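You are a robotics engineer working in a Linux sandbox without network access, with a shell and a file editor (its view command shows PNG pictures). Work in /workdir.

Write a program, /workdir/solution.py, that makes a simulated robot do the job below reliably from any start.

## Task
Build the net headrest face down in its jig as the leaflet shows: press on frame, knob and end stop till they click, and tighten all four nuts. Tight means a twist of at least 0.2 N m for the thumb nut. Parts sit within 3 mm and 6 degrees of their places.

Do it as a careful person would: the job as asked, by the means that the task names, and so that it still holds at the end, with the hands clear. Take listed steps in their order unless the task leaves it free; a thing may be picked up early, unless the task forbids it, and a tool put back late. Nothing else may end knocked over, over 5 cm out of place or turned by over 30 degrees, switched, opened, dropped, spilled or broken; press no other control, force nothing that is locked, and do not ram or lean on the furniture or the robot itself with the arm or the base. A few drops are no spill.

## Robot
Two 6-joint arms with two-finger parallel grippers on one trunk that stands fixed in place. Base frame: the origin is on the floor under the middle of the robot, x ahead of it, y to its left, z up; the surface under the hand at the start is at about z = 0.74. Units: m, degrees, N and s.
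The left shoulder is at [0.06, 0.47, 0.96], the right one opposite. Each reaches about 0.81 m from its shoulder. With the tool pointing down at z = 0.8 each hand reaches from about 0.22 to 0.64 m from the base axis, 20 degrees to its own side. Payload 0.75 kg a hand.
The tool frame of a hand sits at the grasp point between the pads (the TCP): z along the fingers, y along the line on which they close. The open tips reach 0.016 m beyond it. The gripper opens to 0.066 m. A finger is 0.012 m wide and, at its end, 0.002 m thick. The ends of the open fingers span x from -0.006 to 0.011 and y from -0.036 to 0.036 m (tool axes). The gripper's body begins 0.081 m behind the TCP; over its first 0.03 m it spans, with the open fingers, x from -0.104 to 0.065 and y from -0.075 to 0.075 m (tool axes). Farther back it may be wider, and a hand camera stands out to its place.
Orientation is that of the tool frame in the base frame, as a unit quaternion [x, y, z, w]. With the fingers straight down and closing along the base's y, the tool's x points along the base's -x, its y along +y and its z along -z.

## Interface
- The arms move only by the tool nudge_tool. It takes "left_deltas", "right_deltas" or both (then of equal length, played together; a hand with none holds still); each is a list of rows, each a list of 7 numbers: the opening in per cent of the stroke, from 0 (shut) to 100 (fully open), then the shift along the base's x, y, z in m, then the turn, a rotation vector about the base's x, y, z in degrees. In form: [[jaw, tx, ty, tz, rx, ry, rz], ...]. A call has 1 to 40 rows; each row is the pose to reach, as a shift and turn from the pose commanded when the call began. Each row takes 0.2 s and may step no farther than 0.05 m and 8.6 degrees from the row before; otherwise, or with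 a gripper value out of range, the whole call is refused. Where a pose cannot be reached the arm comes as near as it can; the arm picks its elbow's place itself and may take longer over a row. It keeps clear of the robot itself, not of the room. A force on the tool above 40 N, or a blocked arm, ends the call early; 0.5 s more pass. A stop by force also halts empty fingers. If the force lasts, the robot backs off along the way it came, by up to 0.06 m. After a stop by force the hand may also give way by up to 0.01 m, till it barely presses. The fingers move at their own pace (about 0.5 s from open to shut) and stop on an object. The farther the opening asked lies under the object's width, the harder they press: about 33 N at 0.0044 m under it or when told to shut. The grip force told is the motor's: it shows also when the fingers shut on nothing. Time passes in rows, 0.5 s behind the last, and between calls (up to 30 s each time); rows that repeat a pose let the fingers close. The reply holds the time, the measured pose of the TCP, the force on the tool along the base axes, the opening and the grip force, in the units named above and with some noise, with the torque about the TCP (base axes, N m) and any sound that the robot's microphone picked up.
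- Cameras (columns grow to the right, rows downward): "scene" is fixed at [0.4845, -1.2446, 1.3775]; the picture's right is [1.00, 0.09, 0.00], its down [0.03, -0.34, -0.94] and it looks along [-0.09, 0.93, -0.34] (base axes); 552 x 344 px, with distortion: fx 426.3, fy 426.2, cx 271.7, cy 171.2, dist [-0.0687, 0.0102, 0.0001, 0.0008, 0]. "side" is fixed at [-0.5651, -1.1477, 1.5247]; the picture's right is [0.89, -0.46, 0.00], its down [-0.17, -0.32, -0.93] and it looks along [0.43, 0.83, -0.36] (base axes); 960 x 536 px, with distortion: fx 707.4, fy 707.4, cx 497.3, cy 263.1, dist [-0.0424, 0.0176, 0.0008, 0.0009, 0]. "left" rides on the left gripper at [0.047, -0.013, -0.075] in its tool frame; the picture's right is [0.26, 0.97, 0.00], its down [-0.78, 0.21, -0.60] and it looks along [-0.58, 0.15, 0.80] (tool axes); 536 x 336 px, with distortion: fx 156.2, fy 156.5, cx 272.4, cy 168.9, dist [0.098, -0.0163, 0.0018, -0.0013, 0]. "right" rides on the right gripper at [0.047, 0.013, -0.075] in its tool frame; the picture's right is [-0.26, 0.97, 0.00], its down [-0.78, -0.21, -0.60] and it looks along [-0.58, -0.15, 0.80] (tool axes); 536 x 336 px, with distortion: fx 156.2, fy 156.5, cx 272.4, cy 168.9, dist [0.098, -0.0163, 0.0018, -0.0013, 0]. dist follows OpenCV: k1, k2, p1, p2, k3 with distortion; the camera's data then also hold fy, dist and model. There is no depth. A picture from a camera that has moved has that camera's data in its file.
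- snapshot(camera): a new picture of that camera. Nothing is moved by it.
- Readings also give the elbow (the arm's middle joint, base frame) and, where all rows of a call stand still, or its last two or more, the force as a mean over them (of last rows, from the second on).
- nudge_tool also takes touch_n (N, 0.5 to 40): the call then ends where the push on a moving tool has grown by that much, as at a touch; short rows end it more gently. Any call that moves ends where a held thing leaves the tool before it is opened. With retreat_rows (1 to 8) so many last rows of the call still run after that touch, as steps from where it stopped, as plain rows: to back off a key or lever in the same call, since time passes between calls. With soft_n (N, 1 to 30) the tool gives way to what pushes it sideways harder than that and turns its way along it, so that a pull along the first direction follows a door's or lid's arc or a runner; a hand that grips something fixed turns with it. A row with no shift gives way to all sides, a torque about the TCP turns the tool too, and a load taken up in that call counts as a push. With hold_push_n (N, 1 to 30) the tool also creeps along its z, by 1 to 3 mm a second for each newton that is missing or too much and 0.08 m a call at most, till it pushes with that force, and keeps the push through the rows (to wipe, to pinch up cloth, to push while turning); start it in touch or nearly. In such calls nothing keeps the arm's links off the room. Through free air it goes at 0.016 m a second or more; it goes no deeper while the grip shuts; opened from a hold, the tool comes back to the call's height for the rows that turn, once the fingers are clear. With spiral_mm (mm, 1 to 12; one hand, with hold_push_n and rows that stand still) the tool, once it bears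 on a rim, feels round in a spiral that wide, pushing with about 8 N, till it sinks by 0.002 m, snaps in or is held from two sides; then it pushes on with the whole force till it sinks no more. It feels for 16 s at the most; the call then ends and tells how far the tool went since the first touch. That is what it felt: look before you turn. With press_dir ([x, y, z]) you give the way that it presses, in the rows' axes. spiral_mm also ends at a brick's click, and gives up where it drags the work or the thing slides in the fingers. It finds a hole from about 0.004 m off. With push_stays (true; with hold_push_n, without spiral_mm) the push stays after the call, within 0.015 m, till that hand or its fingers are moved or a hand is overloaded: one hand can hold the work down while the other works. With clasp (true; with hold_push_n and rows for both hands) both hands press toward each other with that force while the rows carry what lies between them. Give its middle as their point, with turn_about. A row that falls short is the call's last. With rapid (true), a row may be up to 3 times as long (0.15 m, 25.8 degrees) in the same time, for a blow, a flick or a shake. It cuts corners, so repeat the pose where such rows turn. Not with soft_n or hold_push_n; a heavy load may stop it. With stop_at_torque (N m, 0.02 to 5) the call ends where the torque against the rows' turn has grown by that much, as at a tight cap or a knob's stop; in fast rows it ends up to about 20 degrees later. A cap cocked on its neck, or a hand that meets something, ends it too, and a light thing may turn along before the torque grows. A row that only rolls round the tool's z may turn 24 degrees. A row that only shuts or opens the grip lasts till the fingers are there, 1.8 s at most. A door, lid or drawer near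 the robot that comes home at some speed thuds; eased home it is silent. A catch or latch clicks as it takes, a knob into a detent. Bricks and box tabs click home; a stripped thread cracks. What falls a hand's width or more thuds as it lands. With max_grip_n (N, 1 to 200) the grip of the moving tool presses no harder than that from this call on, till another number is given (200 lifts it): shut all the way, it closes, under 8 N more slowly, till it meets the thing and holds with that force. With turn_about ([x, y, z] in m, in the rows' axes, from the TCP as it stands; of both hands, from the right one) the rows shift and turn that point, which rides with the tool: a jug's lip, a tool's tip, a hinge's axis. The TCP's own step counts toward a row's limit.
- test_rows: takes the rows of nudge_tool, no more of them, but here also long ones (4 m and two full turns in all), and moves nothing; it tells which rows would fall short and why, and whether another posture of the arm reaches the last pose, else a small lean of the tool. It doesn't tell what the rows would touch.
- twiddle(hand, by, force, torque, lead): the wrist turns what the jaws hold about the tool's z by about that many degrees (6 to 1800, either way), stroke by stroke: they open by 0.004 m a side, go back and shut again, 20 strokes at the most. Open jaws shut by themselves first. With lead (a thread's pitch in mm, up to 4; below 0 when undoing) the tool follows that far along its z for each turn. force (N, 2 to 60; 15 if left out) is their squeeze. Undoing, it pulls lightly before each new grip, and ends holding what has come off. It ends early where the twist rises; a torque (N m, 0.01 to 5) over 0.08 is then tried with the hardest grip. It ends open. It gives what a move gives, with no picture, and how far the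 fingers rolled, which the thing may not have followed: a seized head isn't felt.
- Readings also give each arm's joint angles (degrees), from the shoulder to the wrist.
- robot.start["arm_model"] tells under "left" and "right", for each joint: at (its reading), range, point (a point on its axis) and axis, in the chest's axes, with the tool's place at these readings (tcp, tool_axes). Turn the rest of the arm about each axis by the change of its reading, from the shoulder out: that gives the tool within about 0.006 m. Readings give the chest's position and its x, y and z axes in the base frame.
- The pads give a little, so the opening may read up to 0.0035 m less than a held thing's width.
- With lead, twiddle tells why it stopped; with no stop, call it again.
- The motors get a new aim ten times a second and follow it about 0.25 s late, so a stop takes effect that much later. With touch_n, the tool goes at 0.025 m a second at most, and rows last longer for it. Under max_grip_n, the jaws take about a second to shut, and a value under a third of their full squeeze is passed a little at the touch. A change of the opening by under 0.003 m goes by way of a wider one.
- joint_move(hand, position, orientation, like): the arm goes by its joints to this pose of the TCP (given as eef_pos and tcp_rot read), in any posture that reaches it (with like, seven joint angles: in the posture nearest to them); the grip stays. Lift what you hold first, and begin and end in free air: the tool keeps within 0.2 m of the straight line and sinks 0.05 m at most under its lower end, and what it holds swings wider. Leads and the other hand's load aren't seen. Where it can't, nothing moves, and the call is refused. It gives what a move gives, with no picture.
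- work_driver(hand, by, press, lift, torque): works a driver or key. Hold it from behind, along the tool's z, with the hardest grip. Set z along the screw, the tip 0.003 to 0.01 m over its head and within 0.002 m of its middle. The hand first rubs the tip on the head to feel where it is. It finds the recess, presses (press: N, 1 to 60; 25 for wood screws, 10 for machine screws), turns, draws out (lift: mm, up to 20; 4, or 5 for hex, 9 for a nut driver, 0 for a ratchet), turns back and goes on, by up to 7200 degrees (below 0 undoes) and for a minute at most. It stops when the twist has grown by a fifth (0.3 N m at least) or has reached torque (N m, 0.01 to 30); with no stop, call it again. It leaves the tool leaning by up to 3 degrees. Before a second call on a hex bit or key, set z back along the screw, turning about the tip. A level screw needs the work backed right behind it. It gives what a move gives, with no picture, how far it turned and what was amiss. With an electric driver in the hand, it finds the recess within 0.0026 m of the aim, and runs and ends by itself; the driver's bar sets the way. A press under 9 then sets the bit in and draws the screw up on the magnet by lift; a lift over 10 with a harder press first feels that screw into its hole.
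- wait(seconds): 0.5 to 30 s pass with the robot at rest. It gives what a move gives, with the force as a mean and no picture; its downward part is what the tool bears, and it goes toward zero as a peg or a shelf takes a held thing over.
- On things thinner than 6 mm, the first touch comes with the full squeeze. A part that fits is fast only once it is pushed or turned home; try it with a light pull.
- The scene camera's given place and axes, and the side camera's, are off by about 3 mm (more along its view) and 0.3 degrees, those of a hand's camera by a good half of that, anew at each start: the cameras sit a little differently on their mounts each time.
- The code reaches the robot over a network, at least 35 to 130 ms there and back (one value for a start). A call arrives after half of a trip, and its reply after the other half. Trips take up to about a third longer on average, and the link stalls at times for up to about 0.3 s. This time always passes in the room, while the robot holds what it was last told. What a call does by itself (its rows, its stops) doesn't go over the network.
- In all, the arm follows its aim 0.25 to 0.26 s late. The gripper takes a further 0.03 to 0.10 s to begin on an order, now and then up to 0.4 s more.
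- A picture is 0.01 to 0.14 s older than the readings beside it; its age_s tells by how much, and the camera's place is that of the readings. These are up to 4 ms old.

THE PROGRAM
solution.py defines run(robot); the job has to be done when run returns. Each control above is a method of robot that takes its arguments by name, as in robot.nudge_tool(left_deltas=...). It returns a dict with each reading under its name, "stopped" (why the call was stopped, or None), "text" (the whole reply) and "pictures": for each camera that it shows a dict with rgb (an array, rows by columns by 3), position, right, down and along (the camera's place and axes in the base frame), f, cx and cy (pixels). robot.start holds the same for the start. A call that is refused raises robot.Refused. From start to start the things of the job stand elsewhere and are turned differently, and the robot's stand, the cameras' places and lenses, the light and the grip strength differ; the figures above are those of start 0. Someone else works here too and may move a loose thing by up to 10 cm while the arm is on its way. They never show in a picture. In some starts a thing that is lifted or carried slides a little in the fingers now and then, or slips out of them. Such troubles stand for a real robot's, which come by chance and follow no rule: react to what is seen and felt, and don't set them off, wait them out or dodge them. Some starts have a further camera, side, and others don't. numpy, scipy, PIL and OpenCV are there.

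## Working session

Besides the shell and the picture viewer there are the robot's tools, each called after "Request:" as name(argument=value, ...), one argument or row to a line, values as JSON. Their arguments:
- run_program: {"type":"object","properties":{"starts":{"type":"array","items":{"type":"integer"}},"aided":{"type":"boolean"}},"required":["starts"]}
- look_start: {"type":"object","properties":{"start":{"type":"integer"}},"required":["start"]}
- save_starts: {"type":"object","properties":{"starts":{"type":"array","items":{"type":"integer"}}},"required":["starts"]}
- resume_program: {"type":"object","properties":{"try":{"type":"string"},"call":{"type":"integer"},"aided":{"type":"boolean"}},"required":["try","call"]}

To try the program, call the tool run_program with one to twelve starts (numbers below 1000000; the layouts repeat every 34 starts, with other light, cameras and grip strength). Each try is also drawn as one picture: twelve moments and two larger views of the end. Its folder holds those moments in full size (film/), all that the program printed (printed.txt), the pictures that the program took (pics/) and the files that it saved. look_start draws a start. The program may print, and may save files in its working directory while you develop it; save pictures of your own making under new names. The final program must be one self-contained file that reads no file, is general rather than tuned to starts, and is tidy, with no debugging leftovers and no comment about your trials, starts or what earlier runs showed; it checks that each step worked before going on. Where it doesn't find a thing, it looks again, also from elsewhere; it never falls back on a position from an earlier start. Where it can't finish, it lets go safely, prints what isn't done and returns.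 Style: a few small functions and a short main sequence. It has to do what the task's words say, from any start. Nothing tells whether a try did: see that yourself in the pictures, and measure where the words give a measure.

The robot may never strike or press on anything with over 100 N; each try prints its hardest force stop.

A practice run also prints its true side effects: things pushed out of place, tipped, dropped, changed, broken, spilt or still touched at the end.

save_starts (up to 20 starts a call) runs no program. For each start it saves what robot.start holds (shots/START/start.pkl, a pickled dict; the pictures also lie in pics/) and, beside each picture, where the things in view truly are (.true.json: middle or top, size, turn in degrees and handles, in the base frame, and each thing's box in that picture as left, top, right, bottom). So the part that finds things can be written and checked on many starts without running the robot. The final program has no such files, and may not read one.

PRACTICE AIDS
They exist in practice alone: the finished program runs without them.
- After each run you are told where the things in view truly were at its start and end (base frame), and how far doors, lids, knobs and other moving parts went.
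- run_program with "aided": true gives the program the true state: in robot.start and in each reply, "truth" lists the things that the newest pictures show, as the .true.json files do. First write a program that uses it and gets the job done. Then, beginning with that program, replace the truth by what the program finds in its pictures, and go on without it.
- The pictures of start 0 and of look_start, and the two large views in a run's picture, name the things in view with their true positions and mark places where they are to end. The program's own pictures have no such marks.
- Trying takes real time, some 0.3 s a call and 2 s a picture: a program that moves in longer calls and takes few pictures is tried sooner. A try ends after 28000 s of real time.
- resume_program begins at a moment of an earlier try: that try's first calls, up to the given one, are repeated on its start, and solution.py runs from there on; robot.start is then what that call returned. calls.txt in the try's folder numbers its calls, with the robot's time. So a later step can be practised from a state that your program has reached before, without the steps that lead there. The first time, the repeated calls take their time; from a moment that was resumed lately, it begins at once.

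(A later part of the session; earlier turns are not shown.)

```bash
cd /workdir/dev; cat src/a_geometry.py src/b_parts.py
```

```text
"""Builds the net headrest in its jig with two arms and their hand cameras.

Lengths are in millimetres and angles in degrees; poses are 4 x 4 matrices in the jig's frame: origin on the table
under the middle of the net panel's place, x away from the robot, z up.
"""
import collections
import contextlib
import functools
import itertools

import cv2
import numpy as np
from scipy.spatial import ConvexHull
from scipy.spatial.transform import Rotation

cv2.setNumThreads(1)

TABLE = 740.0


# ---------------------------------------------------------------- poses

def shift(x=0.0, y=0.0, z=0.0):
    pose = np.zeros(np.broadcast(x, y, z).shape + (4, 4)) + np.eye(4)
    pose[..., 0, 3], pose[..., 1, 3], pose[..., 2, 3] = x, y, z
    return pose


def turn(axis, degrees):
    i, j = {"x": (1, 2), "y": (2, 0), "z": (0, 1)}[axis]
    pose = np.zeros(np.shape(degrees) + (4, 4)) + np.eye(4)
    pose[..., i, i] = pose[..., j, j] = np.cos(np.radians(degrees))
    pose[..., j, i] = np.sin(np.radians(degrees))
    pose[..., i, j] = -pose[..., j, i]
    return pose


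def from_twist(twist):
    pose = shift(*twist[:3])
    pose[:3, :3] = cv2.Rodrigues(np.radians(np.asarray(twist[3:], float)))[0]
    return pose


def to_twist(pose):
    return np.r_[pose[:3, 3], Rotation.from_matrix(pose[:3, :3]).as_rotvec(degrees=True)]


def inv(pose):
    return np.linalg.inv(pose)


def apply(pose, points):
    origin = pose[:3, 3] if pose.ndim == 2 else pose[..., None, :3, 3]
    return np.asarray(points, float) @ np.swapaxes(pose[..., :3, :3], -1, -2) + origin


def unit(vectors):
    return vectors / (np.linalg.norm(vectors, axis=-1, keepdims=True) + 1e-9)


def yaw_of(pose):
    return np.degrees(np.arctan2(-pose[0, 1], pose[1, 1]))


def tilt_of(pose):
    return np.degrees(np.arccos(np.clip(pose[..., 2, 2], -1, 1)))


def level_grid(x, y, z=0.0):
    return np.stack(np.broadcast_arrays(x[:, None], y, z), -1).astype(float)


# ---------------------------------------------------------------- shapes

def outline(x, y, dx, dy, radius):
    """Corners of a rounded rectangle, anticlockwise."""
    steps = int(np.ceil(2 * np.sqrt(radius))) + 1
    corners = []
    for k, (sx, sy) in enumerate(((1, 1), (-1, 1), (-1, -1), (1, -1))):
        angles = np.radians(90 * k + np.linspace(0, 90, steps))
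        corners.append(np.c_[x + sx * (dx / 2 - radius) + radius * np.cos(angles),
                             y + sy * (dy / 2 - radius) + radius * np.sin(angles)])
    corners = np.vstack(corners)
    return corners[np.linalg.norm(corners - np.roll(corners, 1, 0), axis=1) > 0.1]


def outline_distance(points, x, y, dx, dy, radius):
    u = np.abs(points[..., 0] - x) - (dx / 2 - radius)
    v = np.abs(points[..., 1] - y) - (dy / 2 - radius)
    return np.hypot(np.maximum(u, 0), np.maximum(v, 0)) + np.minimum(np.maximum(u, v), 0) - radius


def edge_samples(start, end, first, second, paint):
    """Rows of point, direction, the two faces' normals, length and paint along edges."""
    length = np.linalg.norm(end - start, axis=1)
    count = np.ceil(length / 1.713).astype(int)
    share = np.concatenate([(np.arange(n) + 0.5) / n for n in count])[:, None]
    k = np.repeat(np.arange(len(count)), count)
    return np.c_[start[k] + (end - start)[k] * share, unit(end - start)[k], first[k], second[k],
                 length[k] / count[k], np.full(len(k), paint)]


def swept_edges(corners, profile, paint):
    sides = unit(np.roll(corners, -1, 0) - corners) @ [[0, -1], [1, 0]]
    mitre = sides + np.roll(sides, 1, 0)
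    mitre /= (mitre * sides).sum(1, keepdims=True)
    rings = [np.c_[corners - inset * mitre, np.full(len(corners), z)] for z, inset in profile]
    up = np.tile([0.0, 0.0, 1.0], (len(corners), 1))
    walls = [unit(np.c_[sides * (z1 - z0), up[:, 2] * (i1 - i0)])
             for (z0, i0), (z1, i1) in zip(profile, profile[1:])]
    faces = [np.c_[0.03 * sides, -up[:, 2]]] + walls + [up]
    edges = [(ring, np.roll(ring, -1, 0), faces[k], faces[k + 1]) for k, ring in enumerate(rings)]
    edges += [(rings[k], rings[k + 1], np.roll(wall, 1, 0), wall) for k, wall in enumerate(walls)]
    return edge_samples(*(np.vstack(column) for column in zip(*edges)), paint)


class Solid:
    """A rounded rectangle (x, y, dx, dy, radius), less its holes, swept through (z, inset) levels."""

    def __init__(self, paint, rect, levels, holes=(), frame=None):
        self.paint, self.rect, self.holes = paint, rect, holes
        self.profile = np.array([level if np.ndim(level) else (level, 0) for level in levels], float)
        self.frame = np.eye(4) if frame is None else frame
        self.back = inv(self.frame)
        x, y, dx, dy, _ = rect
        self.low = np.array([x - dx / 2, y - dy / 2, self.profile[0, 0]])
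        self.high = np.array([x + dx / 2, y + dy / 2, self.profile[-1, 0]])

    def edges(self):
        bore = [(self.low[2], 0), (self.high[2], 0)]
        rows = [swept_edges(outline(*self.rect), self.profile, self.paint)]
        rows += [swept_edges(outline(*hole)[::-1], bore, self.paint) for hole in self.holes]
        rows = np.vstack(rows)
        return moved_edges(self.frame, rows[self.own_distance(rows[:, :3]) < 0.3])

    def own_distance(self, points):
        z = points[..., 2]
        side = outline_distance(points, *self.rect) + np.interp(z, *self.profile.T)
        for hole in self.holes:
            side = np.maximum(side, -outline_distance(points, *hole))
        return np.maximum(side, np.maximum(self.low[2] - z, z - self.high[2]))

    def distance(self, points):
        return self.own_distance(apply(self.back, points))

    def hides(self, points, eye):
        points = apply(self.back, points)
        rays = apply(self.back, eye) - points + 1e-9
        a, b = (self.low - points) / rays, (self.high - points) / rays
        enter, leave = np.minimum(a, b).max(1).clip(0), np.maximum(a, b).min(1).clip(None, 1)
        hidden = enter < leave
        if hidden.any():
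            along = enter[hidden, None] + (leave - enter)[hidden, None] * np.linspace(0.05, 0.95, 9)
            inside = self.own_distance(points[hidden, None] + rays[hidden, None] * along[..., None])
            hidden[hidden] = inside.min(1) < -0.2
        return hidden


class Hull(Solid):
    """The convex hull of some corners."""

    def __init__(self, paint, corners):
        self.paint, self.corners, self.back = paint, np.array(corners, float), np.eye(4)
        self.hull = ConvexHull(self.corners)
        self.low, self.high = self.corners.min(0), self.corners.max(0)

    def edges(self):
        normals = self.hull.equations[:, :3]
        pairs = [(*np.delete(self.hull.simplices[a], k), a, b)
                 for (a, k), b in np.ndenumerate(self.hull.neighbors)
                 if a < b and normals[a] @ normals[b] < 0.995]
        start, end, a, b = np.array(pairs).T
        return edge_samples(self.corners[start], self.corners[end], normals[a], normals[b], self.paint)

    def own_distance(self, points):
        return (points @ self.hull.equations[:, :3].T + self.hull.equations[:, 3]).max(-1)


def moved_edges(pose, rows):
    rows = rows.copy()
    rows[:, :12] = (rows[:, :12].reshape(-1, 3) @ pose[:3, :3].T).reshape(-1, 12)
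    rows[:, :3] += pose[:3, 3]
    return rows


class Shape:
    """A union of solids, with the edges that can show in a picture."""

    def __init__(self, *solids):
        self.solids = solids
        self.pieces = [self.open_edges(solid) for solid in solids]
        self.edges = np.vstack(self.pieces)
        self.low, self.high = self.edges[:, :3].min(0), self.edges[:, :3].max(0)

    def open_edges(self, solid):
        rows = solid.edges()
        for other in self.solids:
            if other is not solid:
                point, a, b = rows[:, :3], rows[:, 6:9], rows[:, 9:12]
                beside, across, beyond = (other.distance(point + i * a + j * b) < 0
                                          for i, j in ((0.4, -0.3), (-0.3, 0.4), (0.3, 0.3)))
                buried = (other.distance(point) < -0.3) | (beside & across) | ((beside | across) & ~beyond)
                rows = rows[~buried]
        return rows

    def distance(self, points):
        return np.min([solid.distance(points) for solid in self.solids], axis=0)

    def skin(self):
        """Points spread evenly over the surface, and their normals."""
        points = np.random.default_rng(0).uniform(self.low - 1, self.high + 1, (30000, 3))
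        points = points[np.abs(self.distance(points) - 0.4) < 0.3]
        normals = unit(np.transpose([self.distance(points + 0.01 * axis) - self.distance(points) for axis in np.eye(3)]))
        return points - normals * self.distance(points)[:, None], normals

    def hides(self, points, eye):
        rays = eye - points + 1e-9
        a, b = (self.low - points) / rays, (self.high - points) / rays
        near = np.minimum(a, b).max(1).clip(0) < np.maximum(a, b).min(1)
        if near.any():
            near[near] = np.any([solid.hides(points[near], eye) for solid in self.solids], axis=0)
        return near


# ---------------------------------------------------------------- the kit

# How a solid's side and top differ from what lies behind them in a picture.
WOOD, DARK, LIGHT, BLUE, RED, SHADED, WHITE, GREY, YELLOW, ANY, UNSEEN = range(11)
WARMER, YELLOWER, BLUER, REDDER = (1, 0, -1), (0.8, 0.4, -0.9), (-1, 0, 1), (1, -0.5, -0.5)
LIGHTER, DARKER, EITHER = (0.33,) * 3, (-0.33,) * 3, (0, 0, 0)
TINTS = np.array([(WARMER, WARMER), (DARKER, DARKER), (LIGHTER, LIGHTER), (BLUER, BLUER), (REDDER, REDDER),
                  (DARKER, LIGHTER), (EITHER, LIGHTER), (DARKER, EITHER), (YELLOWER, YELLOWER),
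                  (EITHER, EITHER), (EITHER, EITHER)])

BOTH = (-1, 1)
ACROSS = turn("x", 90)
HALF_TURN, ROUND = (0, 180), tuple(range(0, 360, 20))


def disc(x, y, diameter):
    return x, y, diameter, diameter, diameter / 2


def mark(paint, rect, z):
    return Solid(paint, rect, (z - 0.05,))


def stud(x, y, foot, top):
    return Solid(ANY, disc(x, y, 5.6), (foot, top - 1.5, (top, 1)))


Look = collections.namedtuple("Look", "height tones marks", defaults=[()])
Look.__doc__ = """The height of what shows of a part from above, the ranges of its lightness, warmth and redness
against the table's, and points that are lighter than they would be with the part turned round."""
BLACK, STEEL = ((-9, -0.3), (0.02, 0.45), (-0.2, 0.3)), ((-0.5, 0.4), (0.07, 0.45), (-0.2, 0.3))
PALE = (-0.4, 9), (0.1, 0.45), (-0.2, 0.3)
COBALT, SPONGE = ((-0.8, 9), (-9, -0.12), (-9, 9)), ((-0.7, 9), (0.5, 1.05), (-9, -0.2))
ORANGE, SCARLET = ((-9, 9), (0.8, 9), (-0.3, 0.4)), ((-9, 9), (0.6, 9), (0.45, 9))


class Kind:
    """A kind of part, as it stands in the headrest, with its origin in the middle of its underside.

    grips are (x, y, height of the fingertips, top of the gripped faces, direction of closing, width, cost);
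    twins are the turns that leave the part looking the same; rest is how it lies on the table, and rests are
    all the ways that it can: right way up, on a side and upside down.
    """

    def __init__(self, name, look, solids, grips, twins=(0,), count=1, rest=np.eye(4)):
        self.name, self.shape, self.grips = name, Shape(*solids), np.array(grips, float)
        self.look, self.twins, self.count = look, twins, count
        self.middle, points = (self.shape.low + self.shape.high) / 2, self.shape.edges[:, :3]
        points = points[np.unique(np.rint(points / 14), axis=0, return_index=True)[1]]
        self.balls, self.size = np.c_[points, np.full(len(points), 3.0)], self.shape.high - self.shape.low
        self.rest, sides = self.laid(rest), [self.laid(turn(axis, 90 * j)) for axis in "xy" for j in BOTH]
        self.rests = [self.rest], sides[::min(len(twins), 4)], [self.laid(turn("x", 180))]

    def laid(self, turned):
        """The pose of the part, so turned, on the table with its middle over the origin."""
        lowest = apply(turned, self.shape.edges[:, :3])[:, 2].min()
        return shift(*-apply(turned, self.middle)[:2], -lowest) @ turned

    def lookalikes(self):
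        """The quarter and half turns round its middle after which the part fills much the same room, twins aside."""
        turns = {}
        for angles in itertools.product(range(0, 360, 90), repeat=3):
            turned = np.rint(turn("x", angles[0]) @ turn("y", angles[1]) @ turn("z", angles[2]))
            heading = turned[:3, 0] if len(self.twins) == 1 else np.abs(turned[:3, 0]) * (self.twins != ROUND)
            if np.allclose(np.abs(turned[:3, :3]) @ self.size, self.size, rtol=0.2):
                turns.setdefault((*turned[:3, 2], *heading), shift(*self.middle) @ turned @ shift(*-self.middle))
        return list(turns.values())


JIG = Kind("jig", None,
           [Solid(WOOD, (0, 0, 155.2, 295.3, 8), (0, 9.6)),
            Solid(WOOD, (-124.75, 0, 129.5, 129.3, 8), (0, 9.6)),
            Solid(GREY, (-149.8, 0, 39.6, 103.7, 3), (9.6, 55.8)),
            *[Solid(WHITE, (65.9 * i, 70 * j, 9.1, 29.1, 3), (9.6, 16.6, (18.3, 1.3))) for i in BOTH for j in BOTH],
            *[Solid(WHITE, (0, 135.9 * j, 29.1, 9.1, 3), (9.6, 16.6, (18.3, 1.3))) for j in BOTH],
            *[Solid(ANY, disc(-149.8, 38 * j, 7.7), (55.8, 61.7, (64.5, 1.5))) for j in BOTH]], [])

PANEL = Kind("net panel",
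             Look(14, ((-9, -0.35), (-9, 0.45), (-9, 9)), [(x, 83.5 * j, 13) for x in (-36, -28, -20, -12) for j in BOTH]),
             [Solid(DARK, (0, 0, 120, 260, 35.5), (0, 16), [(0, 0, 89.4, 229.3, 22.5)]),
              Solid(UNSEEN, (0, 0, 100, 240, 26), (-0.5, 3)),
              *[Solid(SHADED, disc(0, 122.2 * j, 6.5), (16, 21.3, (23.3, 1))) for j in BOTH],
              *[Solid(LIGHT, (-27.1, 83.5 * j, 35.6, 3.5, 0), (11, 13)) for j in BOTH],
              *[Solid(LIGHT, (-11.05, 75.4 * j, 3.5, 16.2, 0), (11, 13)) for j in BOTH]],
             [(52.4 * i, y, 5, 16, 90, 15.3, (y / 24) ** 2) for i in BOTH for y in range(-60, 61, 20)]
             + [(x, 122.3 * j, 10.5, 16, 0, 15.3, 12) for j in BOTH for x in (-12, 12)])
CUSHION = Kind("cushion", Look(18, SPONGE), [Solid(YELLOW, (0, 0, 28, 160, 4.2), (0, 18.1, (22, 3.9)))],
               [(0, y, 8, 18.5, 90, 28, abs(y) / 30) for y in (-50, -25, 0, 25, 50)], HALF_TURN)
FRAME = Kind("frame", Look(12, BLACK),
             [Solid(DARK, (0, 0, 123.2, 263.5, 38), (0, 14.3), [(18, 0, 52.3, 225, 18.4)]),
              *[Solid(SHADED, (x, y, dx + 5, dy + 5, 0), (14.3, 22.4), [(x, y, dx, dy, 0)])
                for x, y, dx, dy in ((-42.1, 40.2, 25.2, 17.2), (-42.1, -40.2, 25.2, 17.2), (-21.3, 0, 15.2, 25.2))],
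              *[Solid(SHADED, disc(-42.1, 64.3 * j, 17.4), (14.3, 31.7)) for j in BOTH],
              *[stud(-42.1, 64.3 * j, 31.7, 58) for j in BOTH]],
             [(-34.9, y, 3, 14.3, 90, 53.5, (y / 20) ** 2) for y in range(-60, 61, 15)]
             + [(-21.3, 0, 15.8, 22.4, 0, 30.2, 9)])
TILT_PAWL = Kind("tilt pawl", Look(10, ORANGE), [Solid(RED, (0, 0, 14, 24, 1.8), (0, 13.4))],
                 [(0, 0, 5, 13, 0, 24, 0), (0, 0, 5, 13, 90, 14, 0.3)], HALF_TURN)
LINER = Kind("liner", Look(12, PALE),
             [Solid(WHITE, (0, 7.9, 24, 15.8, 0), (-8.1, 8.1), [disc(0, 16, 12.8)], ACROSS),
              *[mark(LIGHT, (9.2 * i, 0, 5.4, 16, 0.5), 15.8) for i in BOTH]],
             [(0, 0, 5.5, 15.6, 90, 24, 0), (0, 0, 4.5, 11, 0, 16, 1.5)], HALF_TURN, 2)
SADDLE = Kind("saddle", Look(22, BLACK),
              [Solid(DARK, (0, 0, 43.8, 108, 6), (0, 8)),
               *[Solid(DARK, (0, y * j, 43.8, 24, radius), (8, top)) for j in BOTH
                 for y, radius, top in ((42, 6, 36), (34.6, 0, 36), (20.3, 0, 20))],
               *[stud(0, 40 * j, 36, 61) for j in BOTH]],
              [(0, y * j, z, top, 90, 44, cost) for j in BOTH for y, z, top, cost in ((15, 8, 20, 0), (31, 21, 36, 0.7))]
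              + [(0, 38.3 * j, 24, 36, 0, 31.4, 4) for j in BOTH],
              HALF_TURN)
LIFT_PAWL = Kind("lift pawl", Look(9, COBALT),
                 [Solid(BLUE, (0, 0, 60, 15.9, 0), (0, 11.3)),
                  *[Solid(BLUE, (30.55 * i, 0, 13.9, 25.8, 2.8), (0, 11.3)) for i in BOTH]],
                 [(0, 0, 5, 11.3, 0, 16, 1)] + [(31 * i, 0, 2.5, 11.3, 0, 26, 0) for i in BOTH], HALF_TURN)
POST = Kind("post", Look(25, STEEL),
            [Solid(ANY, (-95.5, 0, 195, 44, 5), (30, 44.2, (46, 1.8))),
             Solid(ANY, disc(0, 12, 11.6), (-50, 50), frame=ACROSS),
             Solid(DARK, disc(0, 12, 24), (-22, 22), frame=ACROSS),
             Hull(ANY, [(x, 22 * j, z) for j in BOTH for x, z in ((2, 44), (8, 12), (-10, 13), (-35, 30), (-35, 44))]),
             *[Solid(SHADED, disc(x, 0, 8), (46, 52, (54, 1))) for x in (-50, -178)],
             *[mark(LIGHT, (x, 0, 1.8, 32, 0), 46) for x in (-65, -115, -165)]],
            [(x, 0, 32.5, 44.5, 0, 44, abs(x + 72) / 12) for x in (-72, -62, -50)],
            rest=turn("y", -8.9))
CLAMP = Kind("clamp", Look(11, PALE, [(x, y, 13) for x in BOTH for y in (-13, -11)]),
             [Solid(ANY, (0, 0, 26, 45, 5), (0, 11, (13, 1.4))), *[mark(ANY, (0, 0, 23, 42, 3.5), 13)] * 2,
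              *[mark(DARK, disc(0, 11.8, 6.5), 13)] * 4],
             [(0, 7, 2.5, 11.5, 90, 26, 0), (0, 0, 2.5, 11.5, 0, 45, 1)]
             + [(0, 15 * j, 3.5, 11.5, 90, 26, 3) for j in BOTH], count=2)
COVER = Kind("cover", Look(9, BLACK),
             [Solid(DARK, (0, 0, 44.2, 108, 6), (0, 9.2, (11.9, 2.7))),
              *[mark(DARK, disc(0, 40 * j, 7), 11.9) for j in BOTH]],
             [(0, y, 2.5, 9.5, 90, 44, abs(y) / 25) for y in (-25, 0, 25)], HALF_TURN)
NUT = Kind("thumb nut", Look(11, COBALT),
           [Solid(BLUE, disc(0, 0, 25.1), ((0, 2), 3, 12.5, (14, 1.5))), mark(WOOD, disc(0, 0, 9.8), 14)],
           [(0, 0, 3.5, 12.5, 0, 26, 0)], ROUND, 4)
END_STOP = Kind("end stop", Look(11, SCARLET), [Solid(RED, disc(0, 0, 22), (0, 12.3, (13.8, 1.5)))],
                [(0, 0, 3.5, 12.3, 0, 22, 0)], ROUND)
KNOB = Kind("knob", Look(25, PALE),
            [Solid(ANY, disc(0, 0, 19.5), (0, 20)), Solid(ANY, disc(0, 0, 27.5), (20, 25.8, (28, 2.2)))],
            [(0, 0, 17, 25.8, 0, 28, 0)], ROUND)
SNAPPING = FRAME, END_STOP, KNOB
KINDS = (PANEL, FRAME, POST, SADDLE, COVER, CUSHION, LIFT_PAWL, TILT_PAWL, END_STOP, NUT, CLAMP, KNOB, LINER)


class Seat:
    """Where a part goes on its base, how far above that it first meets its guides and where it is let go."""

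    def __init__(self, kind, base, pose, entry, sunk=0.0):
        self.kind, self.base, self.pose, self.entry, self.sunk = kind, base, pose, entry, sunk

    def place(self):
        """The part's pose in the finished headrest."""
        return self.pose if self.base is JIG else seat_of(self.base).place() @ self.pose


def seat_of(kind):
    return next(seat for seat in SEATS if seat.kind is kind)


SEATS = [Seat(PANEL, JIG, shift(0, 0, 10), 9),
         Seat(CUSHION, PANEL, shift(-28.7, 0, 2.3), 13.7, 6),
         Seat(FRAME, PANEL, shift(0, 0, 16), 9),
         Seat(TILT_PAWL, FRAME, shift(-21.3, 0, 17.3), 5.2, 1.8),
         *[Seat(LINER, FRAME, shift(-42.1, 40.1 * j, 17.3), 5.2, 1.8) for j in BOTH],
         Seat(SADDLE, JIG, shift(-149.8, 0, 56.3), 7.5),
         Seat(LIFT_PAWL, SADDLE, shift(0, 0, 8), 12),
         Seat(POST, FRAME, shift(-42.1, 0, 20.2), 16),
         *[Seat(CLAMP, FRAME, shift(-42.1, 52.3 * j, 33) @ turn("z", 90 - 90 * j), 25) for j in BOTH],
         Seat(COVER, SADDLE, shift(0, 0, 36.7), 24.3),
         *[Seat(NUT, FRAME, shift(-42.1, 64.3 * j, 46), 12, 5) for j in BOTH],
         *[Seat(NUT, SADDLE, shift(0, 40 * j, 49), 12, 5) for j in BOTH],
         Seat(END_STOP, POST, shift(-178, 0, 46), 8),
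         Seat(KNOB, POST, shift(-50, 0, 46), 8)]

# The part of the table that the post will overhang.
OVERHANG = Shape(Solid(UNSEEN, (-195, 0, 130, 130, 30), (0, 30)))

# Room to keep out of: round the leaflet (from the middle of its lower edge) and round the robot's own stand (base frame).
LEAFLET = Shape(Hull(UNSEEN, [(x, 225 * j, z) for j in BOTH for x, z in ((-6, 0), (88, 270), (250, 0), (250, 270))]))
STAND = Shape(Solid(UNSEEN, (0, 0, 350, 1500, 0), (700, 840)))

# One finger and its knuckle in the tool's frame, with y counted from the fingertip's inner face.
FINGER = np.array([(8.9, 0, 16), (0, 0, 16), (9, 1.2, 16), (0, 1.2, 16),
                   (21, 4, -40), (20.7, 24.5, -40), (-19, 4.5, -45), (-19, 25, -45)])
KNUCKLE = np.array([(x, y, z) for y in (5, 33) for x, z in
                    ((22, -39), (28.5, -48), (29.5, -54), (20, -66), (-19, -45), (-19, -85), (10, -85))])
PAD, TIPS = (1.5, 0, 12.0), np.array([(-5.5, 0, 16), (9.5, 0, 16)])


def gripper_balls(opening):
    """Balls (x, y, z, radius) that fill the fingers and the hand."""
    balls = [(x, y, -96, 15) for x in (-8, 10) for y in range(-60, 61, 20)]
    balls += [(54, 12, -84, 13), (54, -12, -84, 13), (35, 0, -94, 13), (-80, 0, -120, 22), (-50, 0, -120, 25),
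              (0, 0, -125, 32), (0, 0, -160, 30), (0, 0, -200, 35)]
    balls += [(x, y, z, 8) for x, z in ((-98, -103), (-104, -115)) for y in (-15, 0, 15)]
    for back in (0.8, 4, 8, 13, 19, 26, 35, 45, 56, 70, 86):
        inner, outer = min(0.08 * back, 5), min(1.5 + 0.45 * back, 33)
        radius = (outer - inner) / 2
        low, high = np.clip(-0.5 - 0.31 * back, -19, -5.5) + radius, min(9 + 0.24 * back, 29) - radius
        balls += [(x, j * (opening / 2 + inner + radius), 16 - back, radius)
                  for x in np.linspace(low, high, 3) for j in BOTH]
    return np.array(balls, float)
```

```bash
cd /workdir/dev; cat src/c_vision.py src/d_kinematics.py src/e_arm.py
```

```text
# ---------------------------------------------------------------- pictures

def values_at(image, pixels):
    pixels = np.rint(pixels).astype(int)
    return image[pixels[..., 1].clip(0, image.shape[0] - 1), pixels[..., 0].clip(0, image.shape[1] - 1)]


class View:
    """A hand camera's picture, the camera's pose and the pixels that the fingers leave free."""

    def __init__(self, picture, pose):
        self.rgb = np.asarray(picture["rgb"], np.float32)
        self.focal = np.array([picture["f"], picture.get("fy", picture["f"])])
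        self.centre = np.array([picture["cx"], picture["cy"]])
        self.lens = np.array(picture.get("dist", np.zeros(5)), float)
        self.pose = pose
        self.free = np.zeros(self.rgb.shape[:2], np.uint8)
        self.free[4:-3, 3:-3] = 1

    def project(self, points):
        seen = apply(inv(self.pose), points)
        depth = np.maximum(seen[..., 2], 1e-3)
        x, y = seen[..., 0] / depth, seen[..., 1] / depth
        r2 = np.minimum(x * x + y * y, 5.0)
        k1, k2, p1, p2 = self.lens[:4]
        gain = 1 + k1 * r2 + k2 * r2 * r2 + 2 * (p1 * y + p2 * x).clip(-0.02, 0.02)
        return np.stack([x * gain + p2 * r2, y * gain + p1 * r2], -1).clip(-9, 9) * self.focal + self.centre

    def colours(self, pixels):
        return cv2.remap(self.rgb, pixels.astype(np.float32), None, cv2.INTER_LINEAR,
                         borderMode=cv2.BORDER_REPLICATE)

    def table_colour(self):
        colours = self.rgb[self.free > 0]
        red, green, blue = colours.T
        bluish = (blue - red > 0.04 * (blue + red + 20)) & (blue > green) & (red > 0.3 * np.percentile(red, 95))
        return np.median(colours[bluish] if bluish.any() else colours, axis=0)

    def shows(self, pixels):
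        return values_at(self.free, pixels) > 0

    def sees(self, points, bodies):
        """Which of the points are in the picture and not behind one of the bodies."""
        seen = self.shows(self.project(points))
        for shape, pose in bodies:
            seen[seen] = ~shape.hides(apply(inv(pose), points[seen]), apply(inv(pose), self.pose[:3, 3]))
        return seen

    def region(self, points, margin=5):
        """The pixels within the convex hull of some points."""
        polygon = cv2.convexHull(np.rint(self.project(points)).astype(np.int32))
        return cv2.polylines(cv2.fillConvexPoly(np.zeros_like(self.free), polygon, 1), [polygon], True, 1, margin) > 0

    def silhouette(self, shape, pose, margin):
        """The pixels that a body covers, its holes included."""
        return np.any([self.region(apply(pose, piece[:, :3]), margin) for piece in shape.pieces if len(piece)], axis=0)

    def outline(self, shape, pose, others=()):
        """The samples of a body's edges that should show in this picture."""
        eye, edges = self.pose[:3, 3], shape.edges.copy()
        rays = unit(apply(inv(pose), eye) - edges[:, :3])
        first, second = (rays * edges[:, 6:9]).sum(1), (rays * edges[:, 9:12]).sum(1)
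        lighter = (edges[:, 6:9] - edges[:, 9:12]) @ pose[2, :3]
        crease = (first > 0.15) & (second > 0.15) & (np.abs(lighter) > 0.55)
        edges[crease & (lighter > 0), 6:9] *= -1
        edges[crease & (lighter < 0), 9:12] *= -1
        edges[crease, 13] = LIGHT
        edges[first < 0, 6:12] = np.roll(edges[first < 0, 6:12], 3, axis=1)
        rows = moved_edges(pose, edges[((first * second < 0) | crease) & (shape.edges[:, 13] != UNSEEN)])
        return rows[self.sees(rows[:, :3], [(shape, pose), *others])]


class Edges:
    """What a picture shows across each sample of an expected outline."""

    def __init__(self, view, rows, reach):
        self.view, self.points, self.reach = view, rows[:, :3], reach
        self.pixels = view.project(self.points)
        along = view.project(self.points + 0.1 * rows[:, 3:6]) - self.pixels
        outward = view.project(self.points + 0.1 * (rows[:, 6:9] + rows[:, 9:12])) - self.pixels
        self.weight = np.minimum(np.linalg.norm(along, axis=1) * 10 * rows[:, 12] / 3, 1)
        along = unit(along)
        self.normal = along @ [[0, -1], [1, 0]]
        self.normal *= np.sign((self.normal * outward).sum(1, keepdims=True))
        steps = np.arange(-reach - 2, reach + 3)
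        line = self.pixels[:, None] + steps[:, None] * self.normal[:, None]
        colour = sum(view.colours(line + k * along[:, None]) for k in (-1, 0, 1)) / 3
        change = colour[:, 2:] - colour[:, :-2]
        slope = np.linalg.norm(change, axis=2)
        before, here, after = slope[:, :-2], slope[:, 1:-1], slope[:, 2:]
        peak = (here > before) & (here >= after) & view.shows(line[:, 2:-2])
        self.offset = steps[2:-2] + peak * 0.5 * (after - before) / (np.abs(2 * here - before - after) + 1e-6)
        relative = (change / (colour[:, 2:] + colour[:, :-2] + 30))[:, 1:-1]
        tint = TINTS[rows[:, 13].astype(int), (rows[:, 8] > 0.5).astype(int)]
        contrast = np.where(tint.any(1, keepdims=True), -(relative * tint[:, None]).sum(2),
                            np.abs(relative).max(2)).clip(0)
        self.strength = peak * contrast ** 2 / (cv2.dilate(peak * contrast, np.ones((1, 7))) ** 2 + 0.03 ** 2)
        self.inside = colour[:, reach]

    def jacobian(self, pivot):
        local = apply(inv(pivot), self.points)
        moved = np.stack([apply(pivot @ from_twist(0.02 * step), local) for step in np.eye(6)])
        return ((self.view.project(moved) - self.pixels) * self.normal).sum(2).T / 0.02

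    def match(self, expected, blur):
        """For each sample, how well an edge lies near the expected offset, and where."""
        votes = self.strength * np.exp(-0.5 * ((self.offset - expected[:, None]) / blur) ** 2)
        total = votes.sum(1)
        return total, (votes * self.offset).sum(1) / (total + 1e-9)

    def rate(self, jacobian, twists):
        """How much of the outline would lie on edges after each twist."""
        response = cv2.GaussianBlur(self.strength, (11, 1), 1 + self.reach / 12) * (2.5 + self.reach / 5)
        response = np.pad(np.minimum(response, 1), ((0, 0), (1, 1)))
        some = slice(None, None, 1 + len(response) // 300)
        index = (jacobian[some] @ twists.T + self.reach + 1.5).clip(0, 2 * self.reach + 2).astype(int)
        return self.weight[some] @ np.take_along_axis(response[some], index, 1) / self.weight[some].sum()


GUESSES = np.random.default_rng(0).normal(size=(1500, 6)) * np.linspace(0, 1.1, 1500)[:, None] ** 0.5


def fit(views, body, pivot, doubt, others=(), reach=8):
    """Moves a body, by about doubt round pivot, till its outlines lie on the pictures' edges.

    Returns the move, the share of the outlines that was found, and the information gained at pivot.
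    """
    doubt = np.diag(np.square(doubt)) if np.ndim(doubt) == 1 else doubt
    prior, twist, move = inv(doubt), np.zeros(6), np.eye(4)
    for stage, blurs in enumerate(((1 + reach / 6,) * 3 + (1.5, 1.5), (1.5, 1.2, 1, 0.8), (0.8, 0.7, 0.7))):
        outlines = [(view, view.outline(body[0], move @ body[1], others)) for view in views]
        seen = [Edges(view, rows, (reach, min(reach, 5), 3)[stage]) for view, rows in outlines if len(rows) > 5]
        if not seen:
            return np.eye(4), 0.0, np.zeros((6, 6))
        jacobians, step = [edges.jacobian(move @ pivot) for edges in seen], np.zeros(6)
        if not stage:
            twists = GUESSES @ np.linalg.cholesky(doubt).T
            rates = np.mean([edges.rate(jacobian, twists) for edges, jacobian in zip(seen, jacobians)], axis=0)
            step = twists[np.argmax(rates - 0.004 * (GUESSES ** 2).sum(1))]
        jacobian, lengths = np.vstack(jacobians), np.hstack([edges.weight for edges in seen])
        for blur in blurs:
            found, offset = np.hstack([edges.match(each @ step, blur) for edges, each in zip(seen, jacobians)])
            weight = lengths * found / (found + 0.2) / blur ** 2
            weight /= 1 + weight.sum() / 300
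            information = jacobian.T @ (jacobian * weight[:, None])
            step = np.linalg.solve(information + prior, jacobian.T @ (weight * offset) - prior @ twist)
        twist = to_twist(from_twist(twist) @ from_twist(step))
        move = pivot @ from_twist(twist) @ inv(pivot)
    return move, np.average(np.minimum(found, 1), weights=lengths + 1e-9), information


# ---------------------------------------------------------------- kinematics

SHOULDERS = {"left": shift(60, 470, 960), "right": shift(60, -470, 960)}
SENSES = {"left": np.array([-1, 1, 1, -1, 1, -1]), "right": np.ones(6)}
MOUNTS = {"left": from_twist([47.14, -12.52, -75, -31.18, -24.0, 72.39]),
          "right": from_twist([47.14, 12.52, -75, -25.7, -33.41, 100.83])}
ELBOW, FOREARM, TOOL = (59.55, 0, 300.0), 300.0, 199.8
AXES = (2, 1, 1, 2, 1, 2)
LOWEST, HIGHEST = np.array([-120, -60, 25, -140, 12, -172]), np.array([120, 68, 160, 140, 122, 172])


def links(hand, joints):
    """The poses of the six links; the last is the tool's."""
    steps = (SHOULDERS[hand], np.eye(4), shift(*ELBOW), shift(z=FOREARM), np.eye(4), shift(z=TOOL))
    pose, poses = np.eye(4), []
    for step, axis, angle in zip(steps, AXES, joints):
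        pose = pose @ step @ turn("xyz"[axis], angle)
        poses.append(pose)
    return np.array(poses)


def joints_for(hand, tools):
    """Joint angles for tool poses in the base frame; beyond its reach the arm is stretched toward them."""
    x, y, z = np.moveaxis(tools[..., :3, 3] - TOOL * tools[..., :3, 2] - SHOULDERS[hand][:3, 3], -1, 0)
    upper, crank = np.linalg.norm(ELBOW), np.arctan2(ELBOW[0], ELBOW[2])
    bend = np.arccos(np.clip((x * x + y * y + z * z - upper ** 2 - FOREARM ** 2) / (2 * upper * FOREARM), -1, 1))
    lean = np.arctan2(np.hypot(x, y), z) - np.arctan2(FOREARM * np.sin(bend), upper + FOREARM * np.cos(bend))
    arm = np.degrees([np.arctan2(y, x), lean - crank, bend + crank])
    rest = turn("y", -arm[1] - arm[2]) @ turn("z", -arm[0]) @ tools
    wrist = np.degrees([np.arctan2(rest[..., 1, 2], rest[..., 0, 2]), np.arccos(rest[..., 2, 2].clip(-1, 1)),
                        np.arctan2(rest[..., 2, 1], -rest[..., 2, 0])])
    return np.stack([*arm, *wrist], -1)


def joint_room(joints):
    """How far the joints are from the nearest end of their useful ranges."""
    return np.minimum(joints - LOWEST, HIGHEST - joints).min(-1)


def turn_slopes(poses, axes, frame):
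    """How frame moves, in its own axes, for a degree round an axis of each pose."""
    seen = inv(frame) @ poses
    axes = seen[range(len(axes)), :3, axes]
    return np.c_[np.radians(np.cross(seen[:, :3, 3], axes)), axes].T


def weight_torques(poses):
    """Roughly the torque, in N m, that the arm's weight puts on each joint."""
    torques = np.zeros(6)
    for mass, link, centre in ((0.8, 1, (20, 0, 200)), (0.75, 2, (0, 0, 190)), (1.0, 5, (5, 0, -110))):
        lever = apply(poses[link], centre) - poses[:, :3, 3]
        axes = poses[range(6), :3, AXES]
        torques[:link + 1] += (0.0098 * mass * (lever[:, 0] * axes[:, 1] - lever[:, 1] * axes[:, 0]))[:link + 1]
    return torques


class Calibration:
    """The jig's place and each arm's joint offsets, sag and camera seat, from sightings of the jig."""

    ARM_GUESS = np.r_[np.zeros(6), 0, 0.03, 0.1, 0.2, 0, 0, np.zeros(6)]
    ARM_SPREAD = np.r_[1, 1, 0.7, 3, 2, 3, 0.01, 0.08, 0.1, 0.3, 0.3, 0.01, 1.2, 1.2, 1.2, 0.2, 0.2, 0.2]
    PLAY = np.array([0.3, 0.3, 0.3, 0.06, 0.06, 0.06])
    SLOTS = {"left": slice(3, 21), "right": slice(21, 39)}

    def __init__(self):
        self.guess = np.r_[550, 0, 0, self.ARM_GUESS, self.ARM_GUESS]
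        self.spread = np.r_[30, 30, 0.1, self.ARM_SPREAD, self.ARM_SPREAD]
        self.values, self.covariance = self.guess.copy(), np.diag(self.spread ** 2)
        self.sightings = []

    def jig(self):
        return shift(*self.values[:2], TABLE) @ turn("z", self.values[2])

    def move_jig(self, by):
        self.guess[:2] += by
        self.values[:2] += by

    def deviation(self, hand, joints):
        values = self.values[self.SLOTS[hand]]
        return values[:6] + values[6:12] * weight_torques(links(hand, joints))

    def tool(self, hand, joints):
        return inv(self.jig()) @ links(hand, joints + self.deviation(hand, joints))[-1]

    def joints(self, hand, tool):
        joints = joints_for(hand, self.jig() @ tool)
        return joints - self.deviation(hand, joints - self.deviation(hand, joints))

    def room(self, hand, tools):
        return joint_room(joints_for(hand, self.jig() @ tools) - self.values[self.SLOTS[hand]][:6])

    def mount(self, hand):
        return MOUNTS[hand] @ from_twist(self.values[self.SLOTS[hand]][12:])

    def camera(self, hand, joints):
        """The camera's pose, and how it moves against the jig with each of the values."""
        poses = links(hand, joints + self.deviation(hand, joints))
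        camera = poses[-1] @ self.mount(hand)
        turns = turn_slopes(np.vstack([poses, [self.jig()]]), AXES + (2,), camera)
        slopes = np.zeros((6, len(self.values)))
        slopes[:3, :2], slopes[:, 2] = -camera[:2, :3].T, -turns[:, 6]
        slopes[:, self.SLOTS[hand]] = np.c_[turns[:, :6], turns[:, :6] * weight_torques(poses), np.eye(6)]
        return inv(self.jig()) @ camera, slopes

    def doubt(self, hand, joints):
        """Covariance of the camera's pose against the jig."""
        slopes = self.camera(hand, joints)[1]
        return slopes @ self.covariance @ slopes.T + np.diag(self.PLAY ** 2)

    def learn(self, hand, joints, camera, information):
        weight = inv(inv(information + 1e-6 * np.eye(6)) + np.diag(self.PLAY ** 2))
        self.sightings.append((hand, joints, camera, weight))
        for _ in range(3 if len(self.sightings) < 12 else 1):
            matrix, vector = np.diag(self.spread ** -2), (self.guess - self.values) / self.spread ** 2
            for hand, joints, seen, weight in self.sightings:
                camera, slopes = self.camera(hand, joints)
                error = to_twist(inv(camera) @ seen)
                pull = slopes.T @ weight / (1 + error @ weight @ error / 20)
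                matrix, vector = matrix + pull @ slopes, vector + pull @ error
            self.covariance = inv(matrix)
            self.values = self.values + self.covariance @ vector


# ---------------------------------------------------------------- arms

STROKE = 66.3
PARKED = np.array([0.0, -35, 125, 0, 80, 0])
LIMITS = LOWEST - [0, 0, 8, 9, 5, 2.5], HIGHEST + [0, 1.5, 9, 9, 3.5, 2.5]


class Trouble(Exception):
    """A step that didn't work."""


def told_camera(picture):
    pose = shift(*np.multiply(picture["position"], 1000))
    pose[:3, :3] = np.transpose([picture["right"], picture["down"], picture["along"]])
    return pose


def offset(start, end):
    """The shift and the turn, along fixed axes, that lead from one pose to another."""
    return np.r_[(end - start)[:3, 3], to_twist(end @ inv(start))[3:]]


def between(start, end, shares):
    way = offset(start, end)
    poses = np.array([from_twist(share * way) @ start for share in shares])
    poses[:, :3, 3] = start[:3, 3] + np.outer(shares, way[:3])
    return poses


def steps_to(start, end, length, angle=8.0):
    way = offset(start, end)
    count = 1 + int(max(np.linalg.norm(way[:3]) / length, np.linalg.norm(way[3:]) / angle))
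    return between(start, end, np.arange(1, count + 1) / count)


class Arm:
    """An arm whose commands lead its soft joints by their sag and friction."""

    SAG = np.array([(0.015, -0.09, -0.145, 0.01, -0.035, 0), (0, -0.125, -0.07, -0.1, -0.23, 0)])
    FRICTION = np.array([(0.135, 0.17, 0.415, 0.14, 0.185, 0.095), (0, 0.075, -0.01, 0, -0.05, 0)])

    def __init__(self, robot, hand, calibration):
        self.robot, self.hand, self.calibration = robot, hand, calibration
        self.held, self.grip, self.jaws, self.trim = None, None, STROKE, np.zeros(6)
        self.anchor, self.clicks = None, 0
        self.read(robot.start)
        camera, tool = told_camera(self.picture()), links(hand, self.joints)[-1]
        self.camera_shift = shift(*(tool @ MOUNTS[hand] - camera)[:3, 3])
        self.camera_seat = inv(self.camera_shift @ camera) @ tool
        self.take_aim()

    def read(self, reply):
        joints = np.delete(reply[f"{self.hand}_joint angles"], 2) * SENSES[self.hand]
        told = shift(*np.multiply(reply[f"{self.hand}_eef_pos"], 1000))
        told[:3, :3] = Rotation.from_quat(reply[f"{self.hand}_tcp_rot"]).as_matrix()
        poses = links(self.hand, joints)
        slopes = turn_slopes(poses, AXES, poses[-1])
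        self.set_joints(joints + np.linalg.solve(slopes.T @ slopes + np.eye(6),
                                                 slopes.T @ to_twist(inv(poses[-1]) @ told)))
        self.opening, self.reply = 1000 * reply[f"{self.hand}_width"], reply
        self.clicks += "snap" in reply["text"]

    def set_joints(self, joints):
        self.joints = joints
        if self.held:
            self.held.pose = self.tool() @ inv(self.grip)

    def tool(self):
        return self.calibration.tool(self.hand, self.joints)

    def picture(self):
        return self.robot.snapshot(camera=self.hand)["pictures"][self.hand]

    def view(self):
        picture = self.picture()
        self.set_joints(joints_for(self.hand, self.camera_shift @ told_camera(picture) @ self.camera_seat))
        view = View(picture, self.tool() @ self.calibration.mount(self.hand))
        for points, side in itertools.product((FINGER, KNUCKLE), BOTH):
            view.free[view.region(apply(self.tool(), (points + [0, self.opening / 2, 0]) * [1, side, 1]))] = 0
        return view

    def command(self, joints, sense):
        """The pose to ask for so that the joints, turning in the given senses, come to these angles."""
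        torques = weight_torques(links(self.hand, joints))
        lead = self.SAG[0] + self.SAG[1] * torques + sense * (self.FRICTION[0] + self.FRICTION[1] * abs(torques))
        joints = joints + lead + self.trim
        return links(self.hand, joints.clip(*LIMITS))[-1]

    def take_aim(self):
        """Makes the commanded pose a known one, without going anywhere."""
        self.aim = self.command(self.joints, 0)
        self.read(self.robot.joint_move(
            hand=self.hand, position=(self.aim[:3, 3] / 1000).tolist(), like=self.reply[f"{self.hand}_joint angles"],
            orientation=Rotation.from_matrix(self.aim[:3, :3]).as_quat().tolist()))

    def send(self, aims, **options):
        aims = np.vstack([steps_to(a, b, 49, 8.5) for a, b in zip([self.aim, *aims], aims)])
        for first in range(0, len(aims), 40):
            rows = [[min(100 * self.jaws / STROKE, 100), *offset(self.aim, aim) / [1000, 1000, 1000, 1, 1, 1]]
                    for aim in aims[first:first + 40]]
            self.read(self.robot.nudge_tool(**{f"{self.hand}_deltas": np.array(rows).tolist()}, **options))
            self.aim = aims[first + len(rows) - 1]
            if self.reply["stopped"] or "out of reach" in self.reply["text"]:
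                why = self.reply["stopped"]
                self.take_aim()
                if options:
                    return False
                raise Trouble(f"the {self.hand} arm was held up ({why})")
        return True

    def follow(self, path, learn=False, **options):
        """Runs through joint postures, easing in to the last; learn trims later commands by what it is missed by."""
        sense, aims = np.zeros(6), [self.aim]
        for before, joints in zip([self.joints, *path], path):
            sense = (sense + (joints - before) / 0.06).clip(-1, 1)
            aims.append(self.command(joints, sense))
        arrived = self.send([*aims[1:-1], *between(*aims[-2:], (0.55, 0.87, 1, 1))], **options)
        if arrived and learn:
            self.trim += 0.4 * (path[-1] - self.joints).clip(-1.5, 1.5)
        return arrived

    def glide(self, *tools, step=12.0, learn=False, short=0.3, **options):
        """Moves the tool along straight lines, by step in each row, unless a joint would fall short by much."""
        poses = np.vstack([steps_to(a, b, step, 7.6) for a, b in zip([self.tool(), *tools], tools)])
        path = np.array([self.calibration.joints(self.hand, pose) for pose in poses])
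        if np.abs(path - path.clip(*LIMITS)).max() > short:
            raise Trouble(f"the {self.hand} arm doesn't reach")
        return self.follow(path, learn, **options)

    def lift(self, height):
        self.glide(shift(z=height) @ self.tool(), step=10, short=90)

    def set_jaws(self, opening):
        self.jaws = opening
        self.send([self.command(self.joints, 0)] * 3)
```

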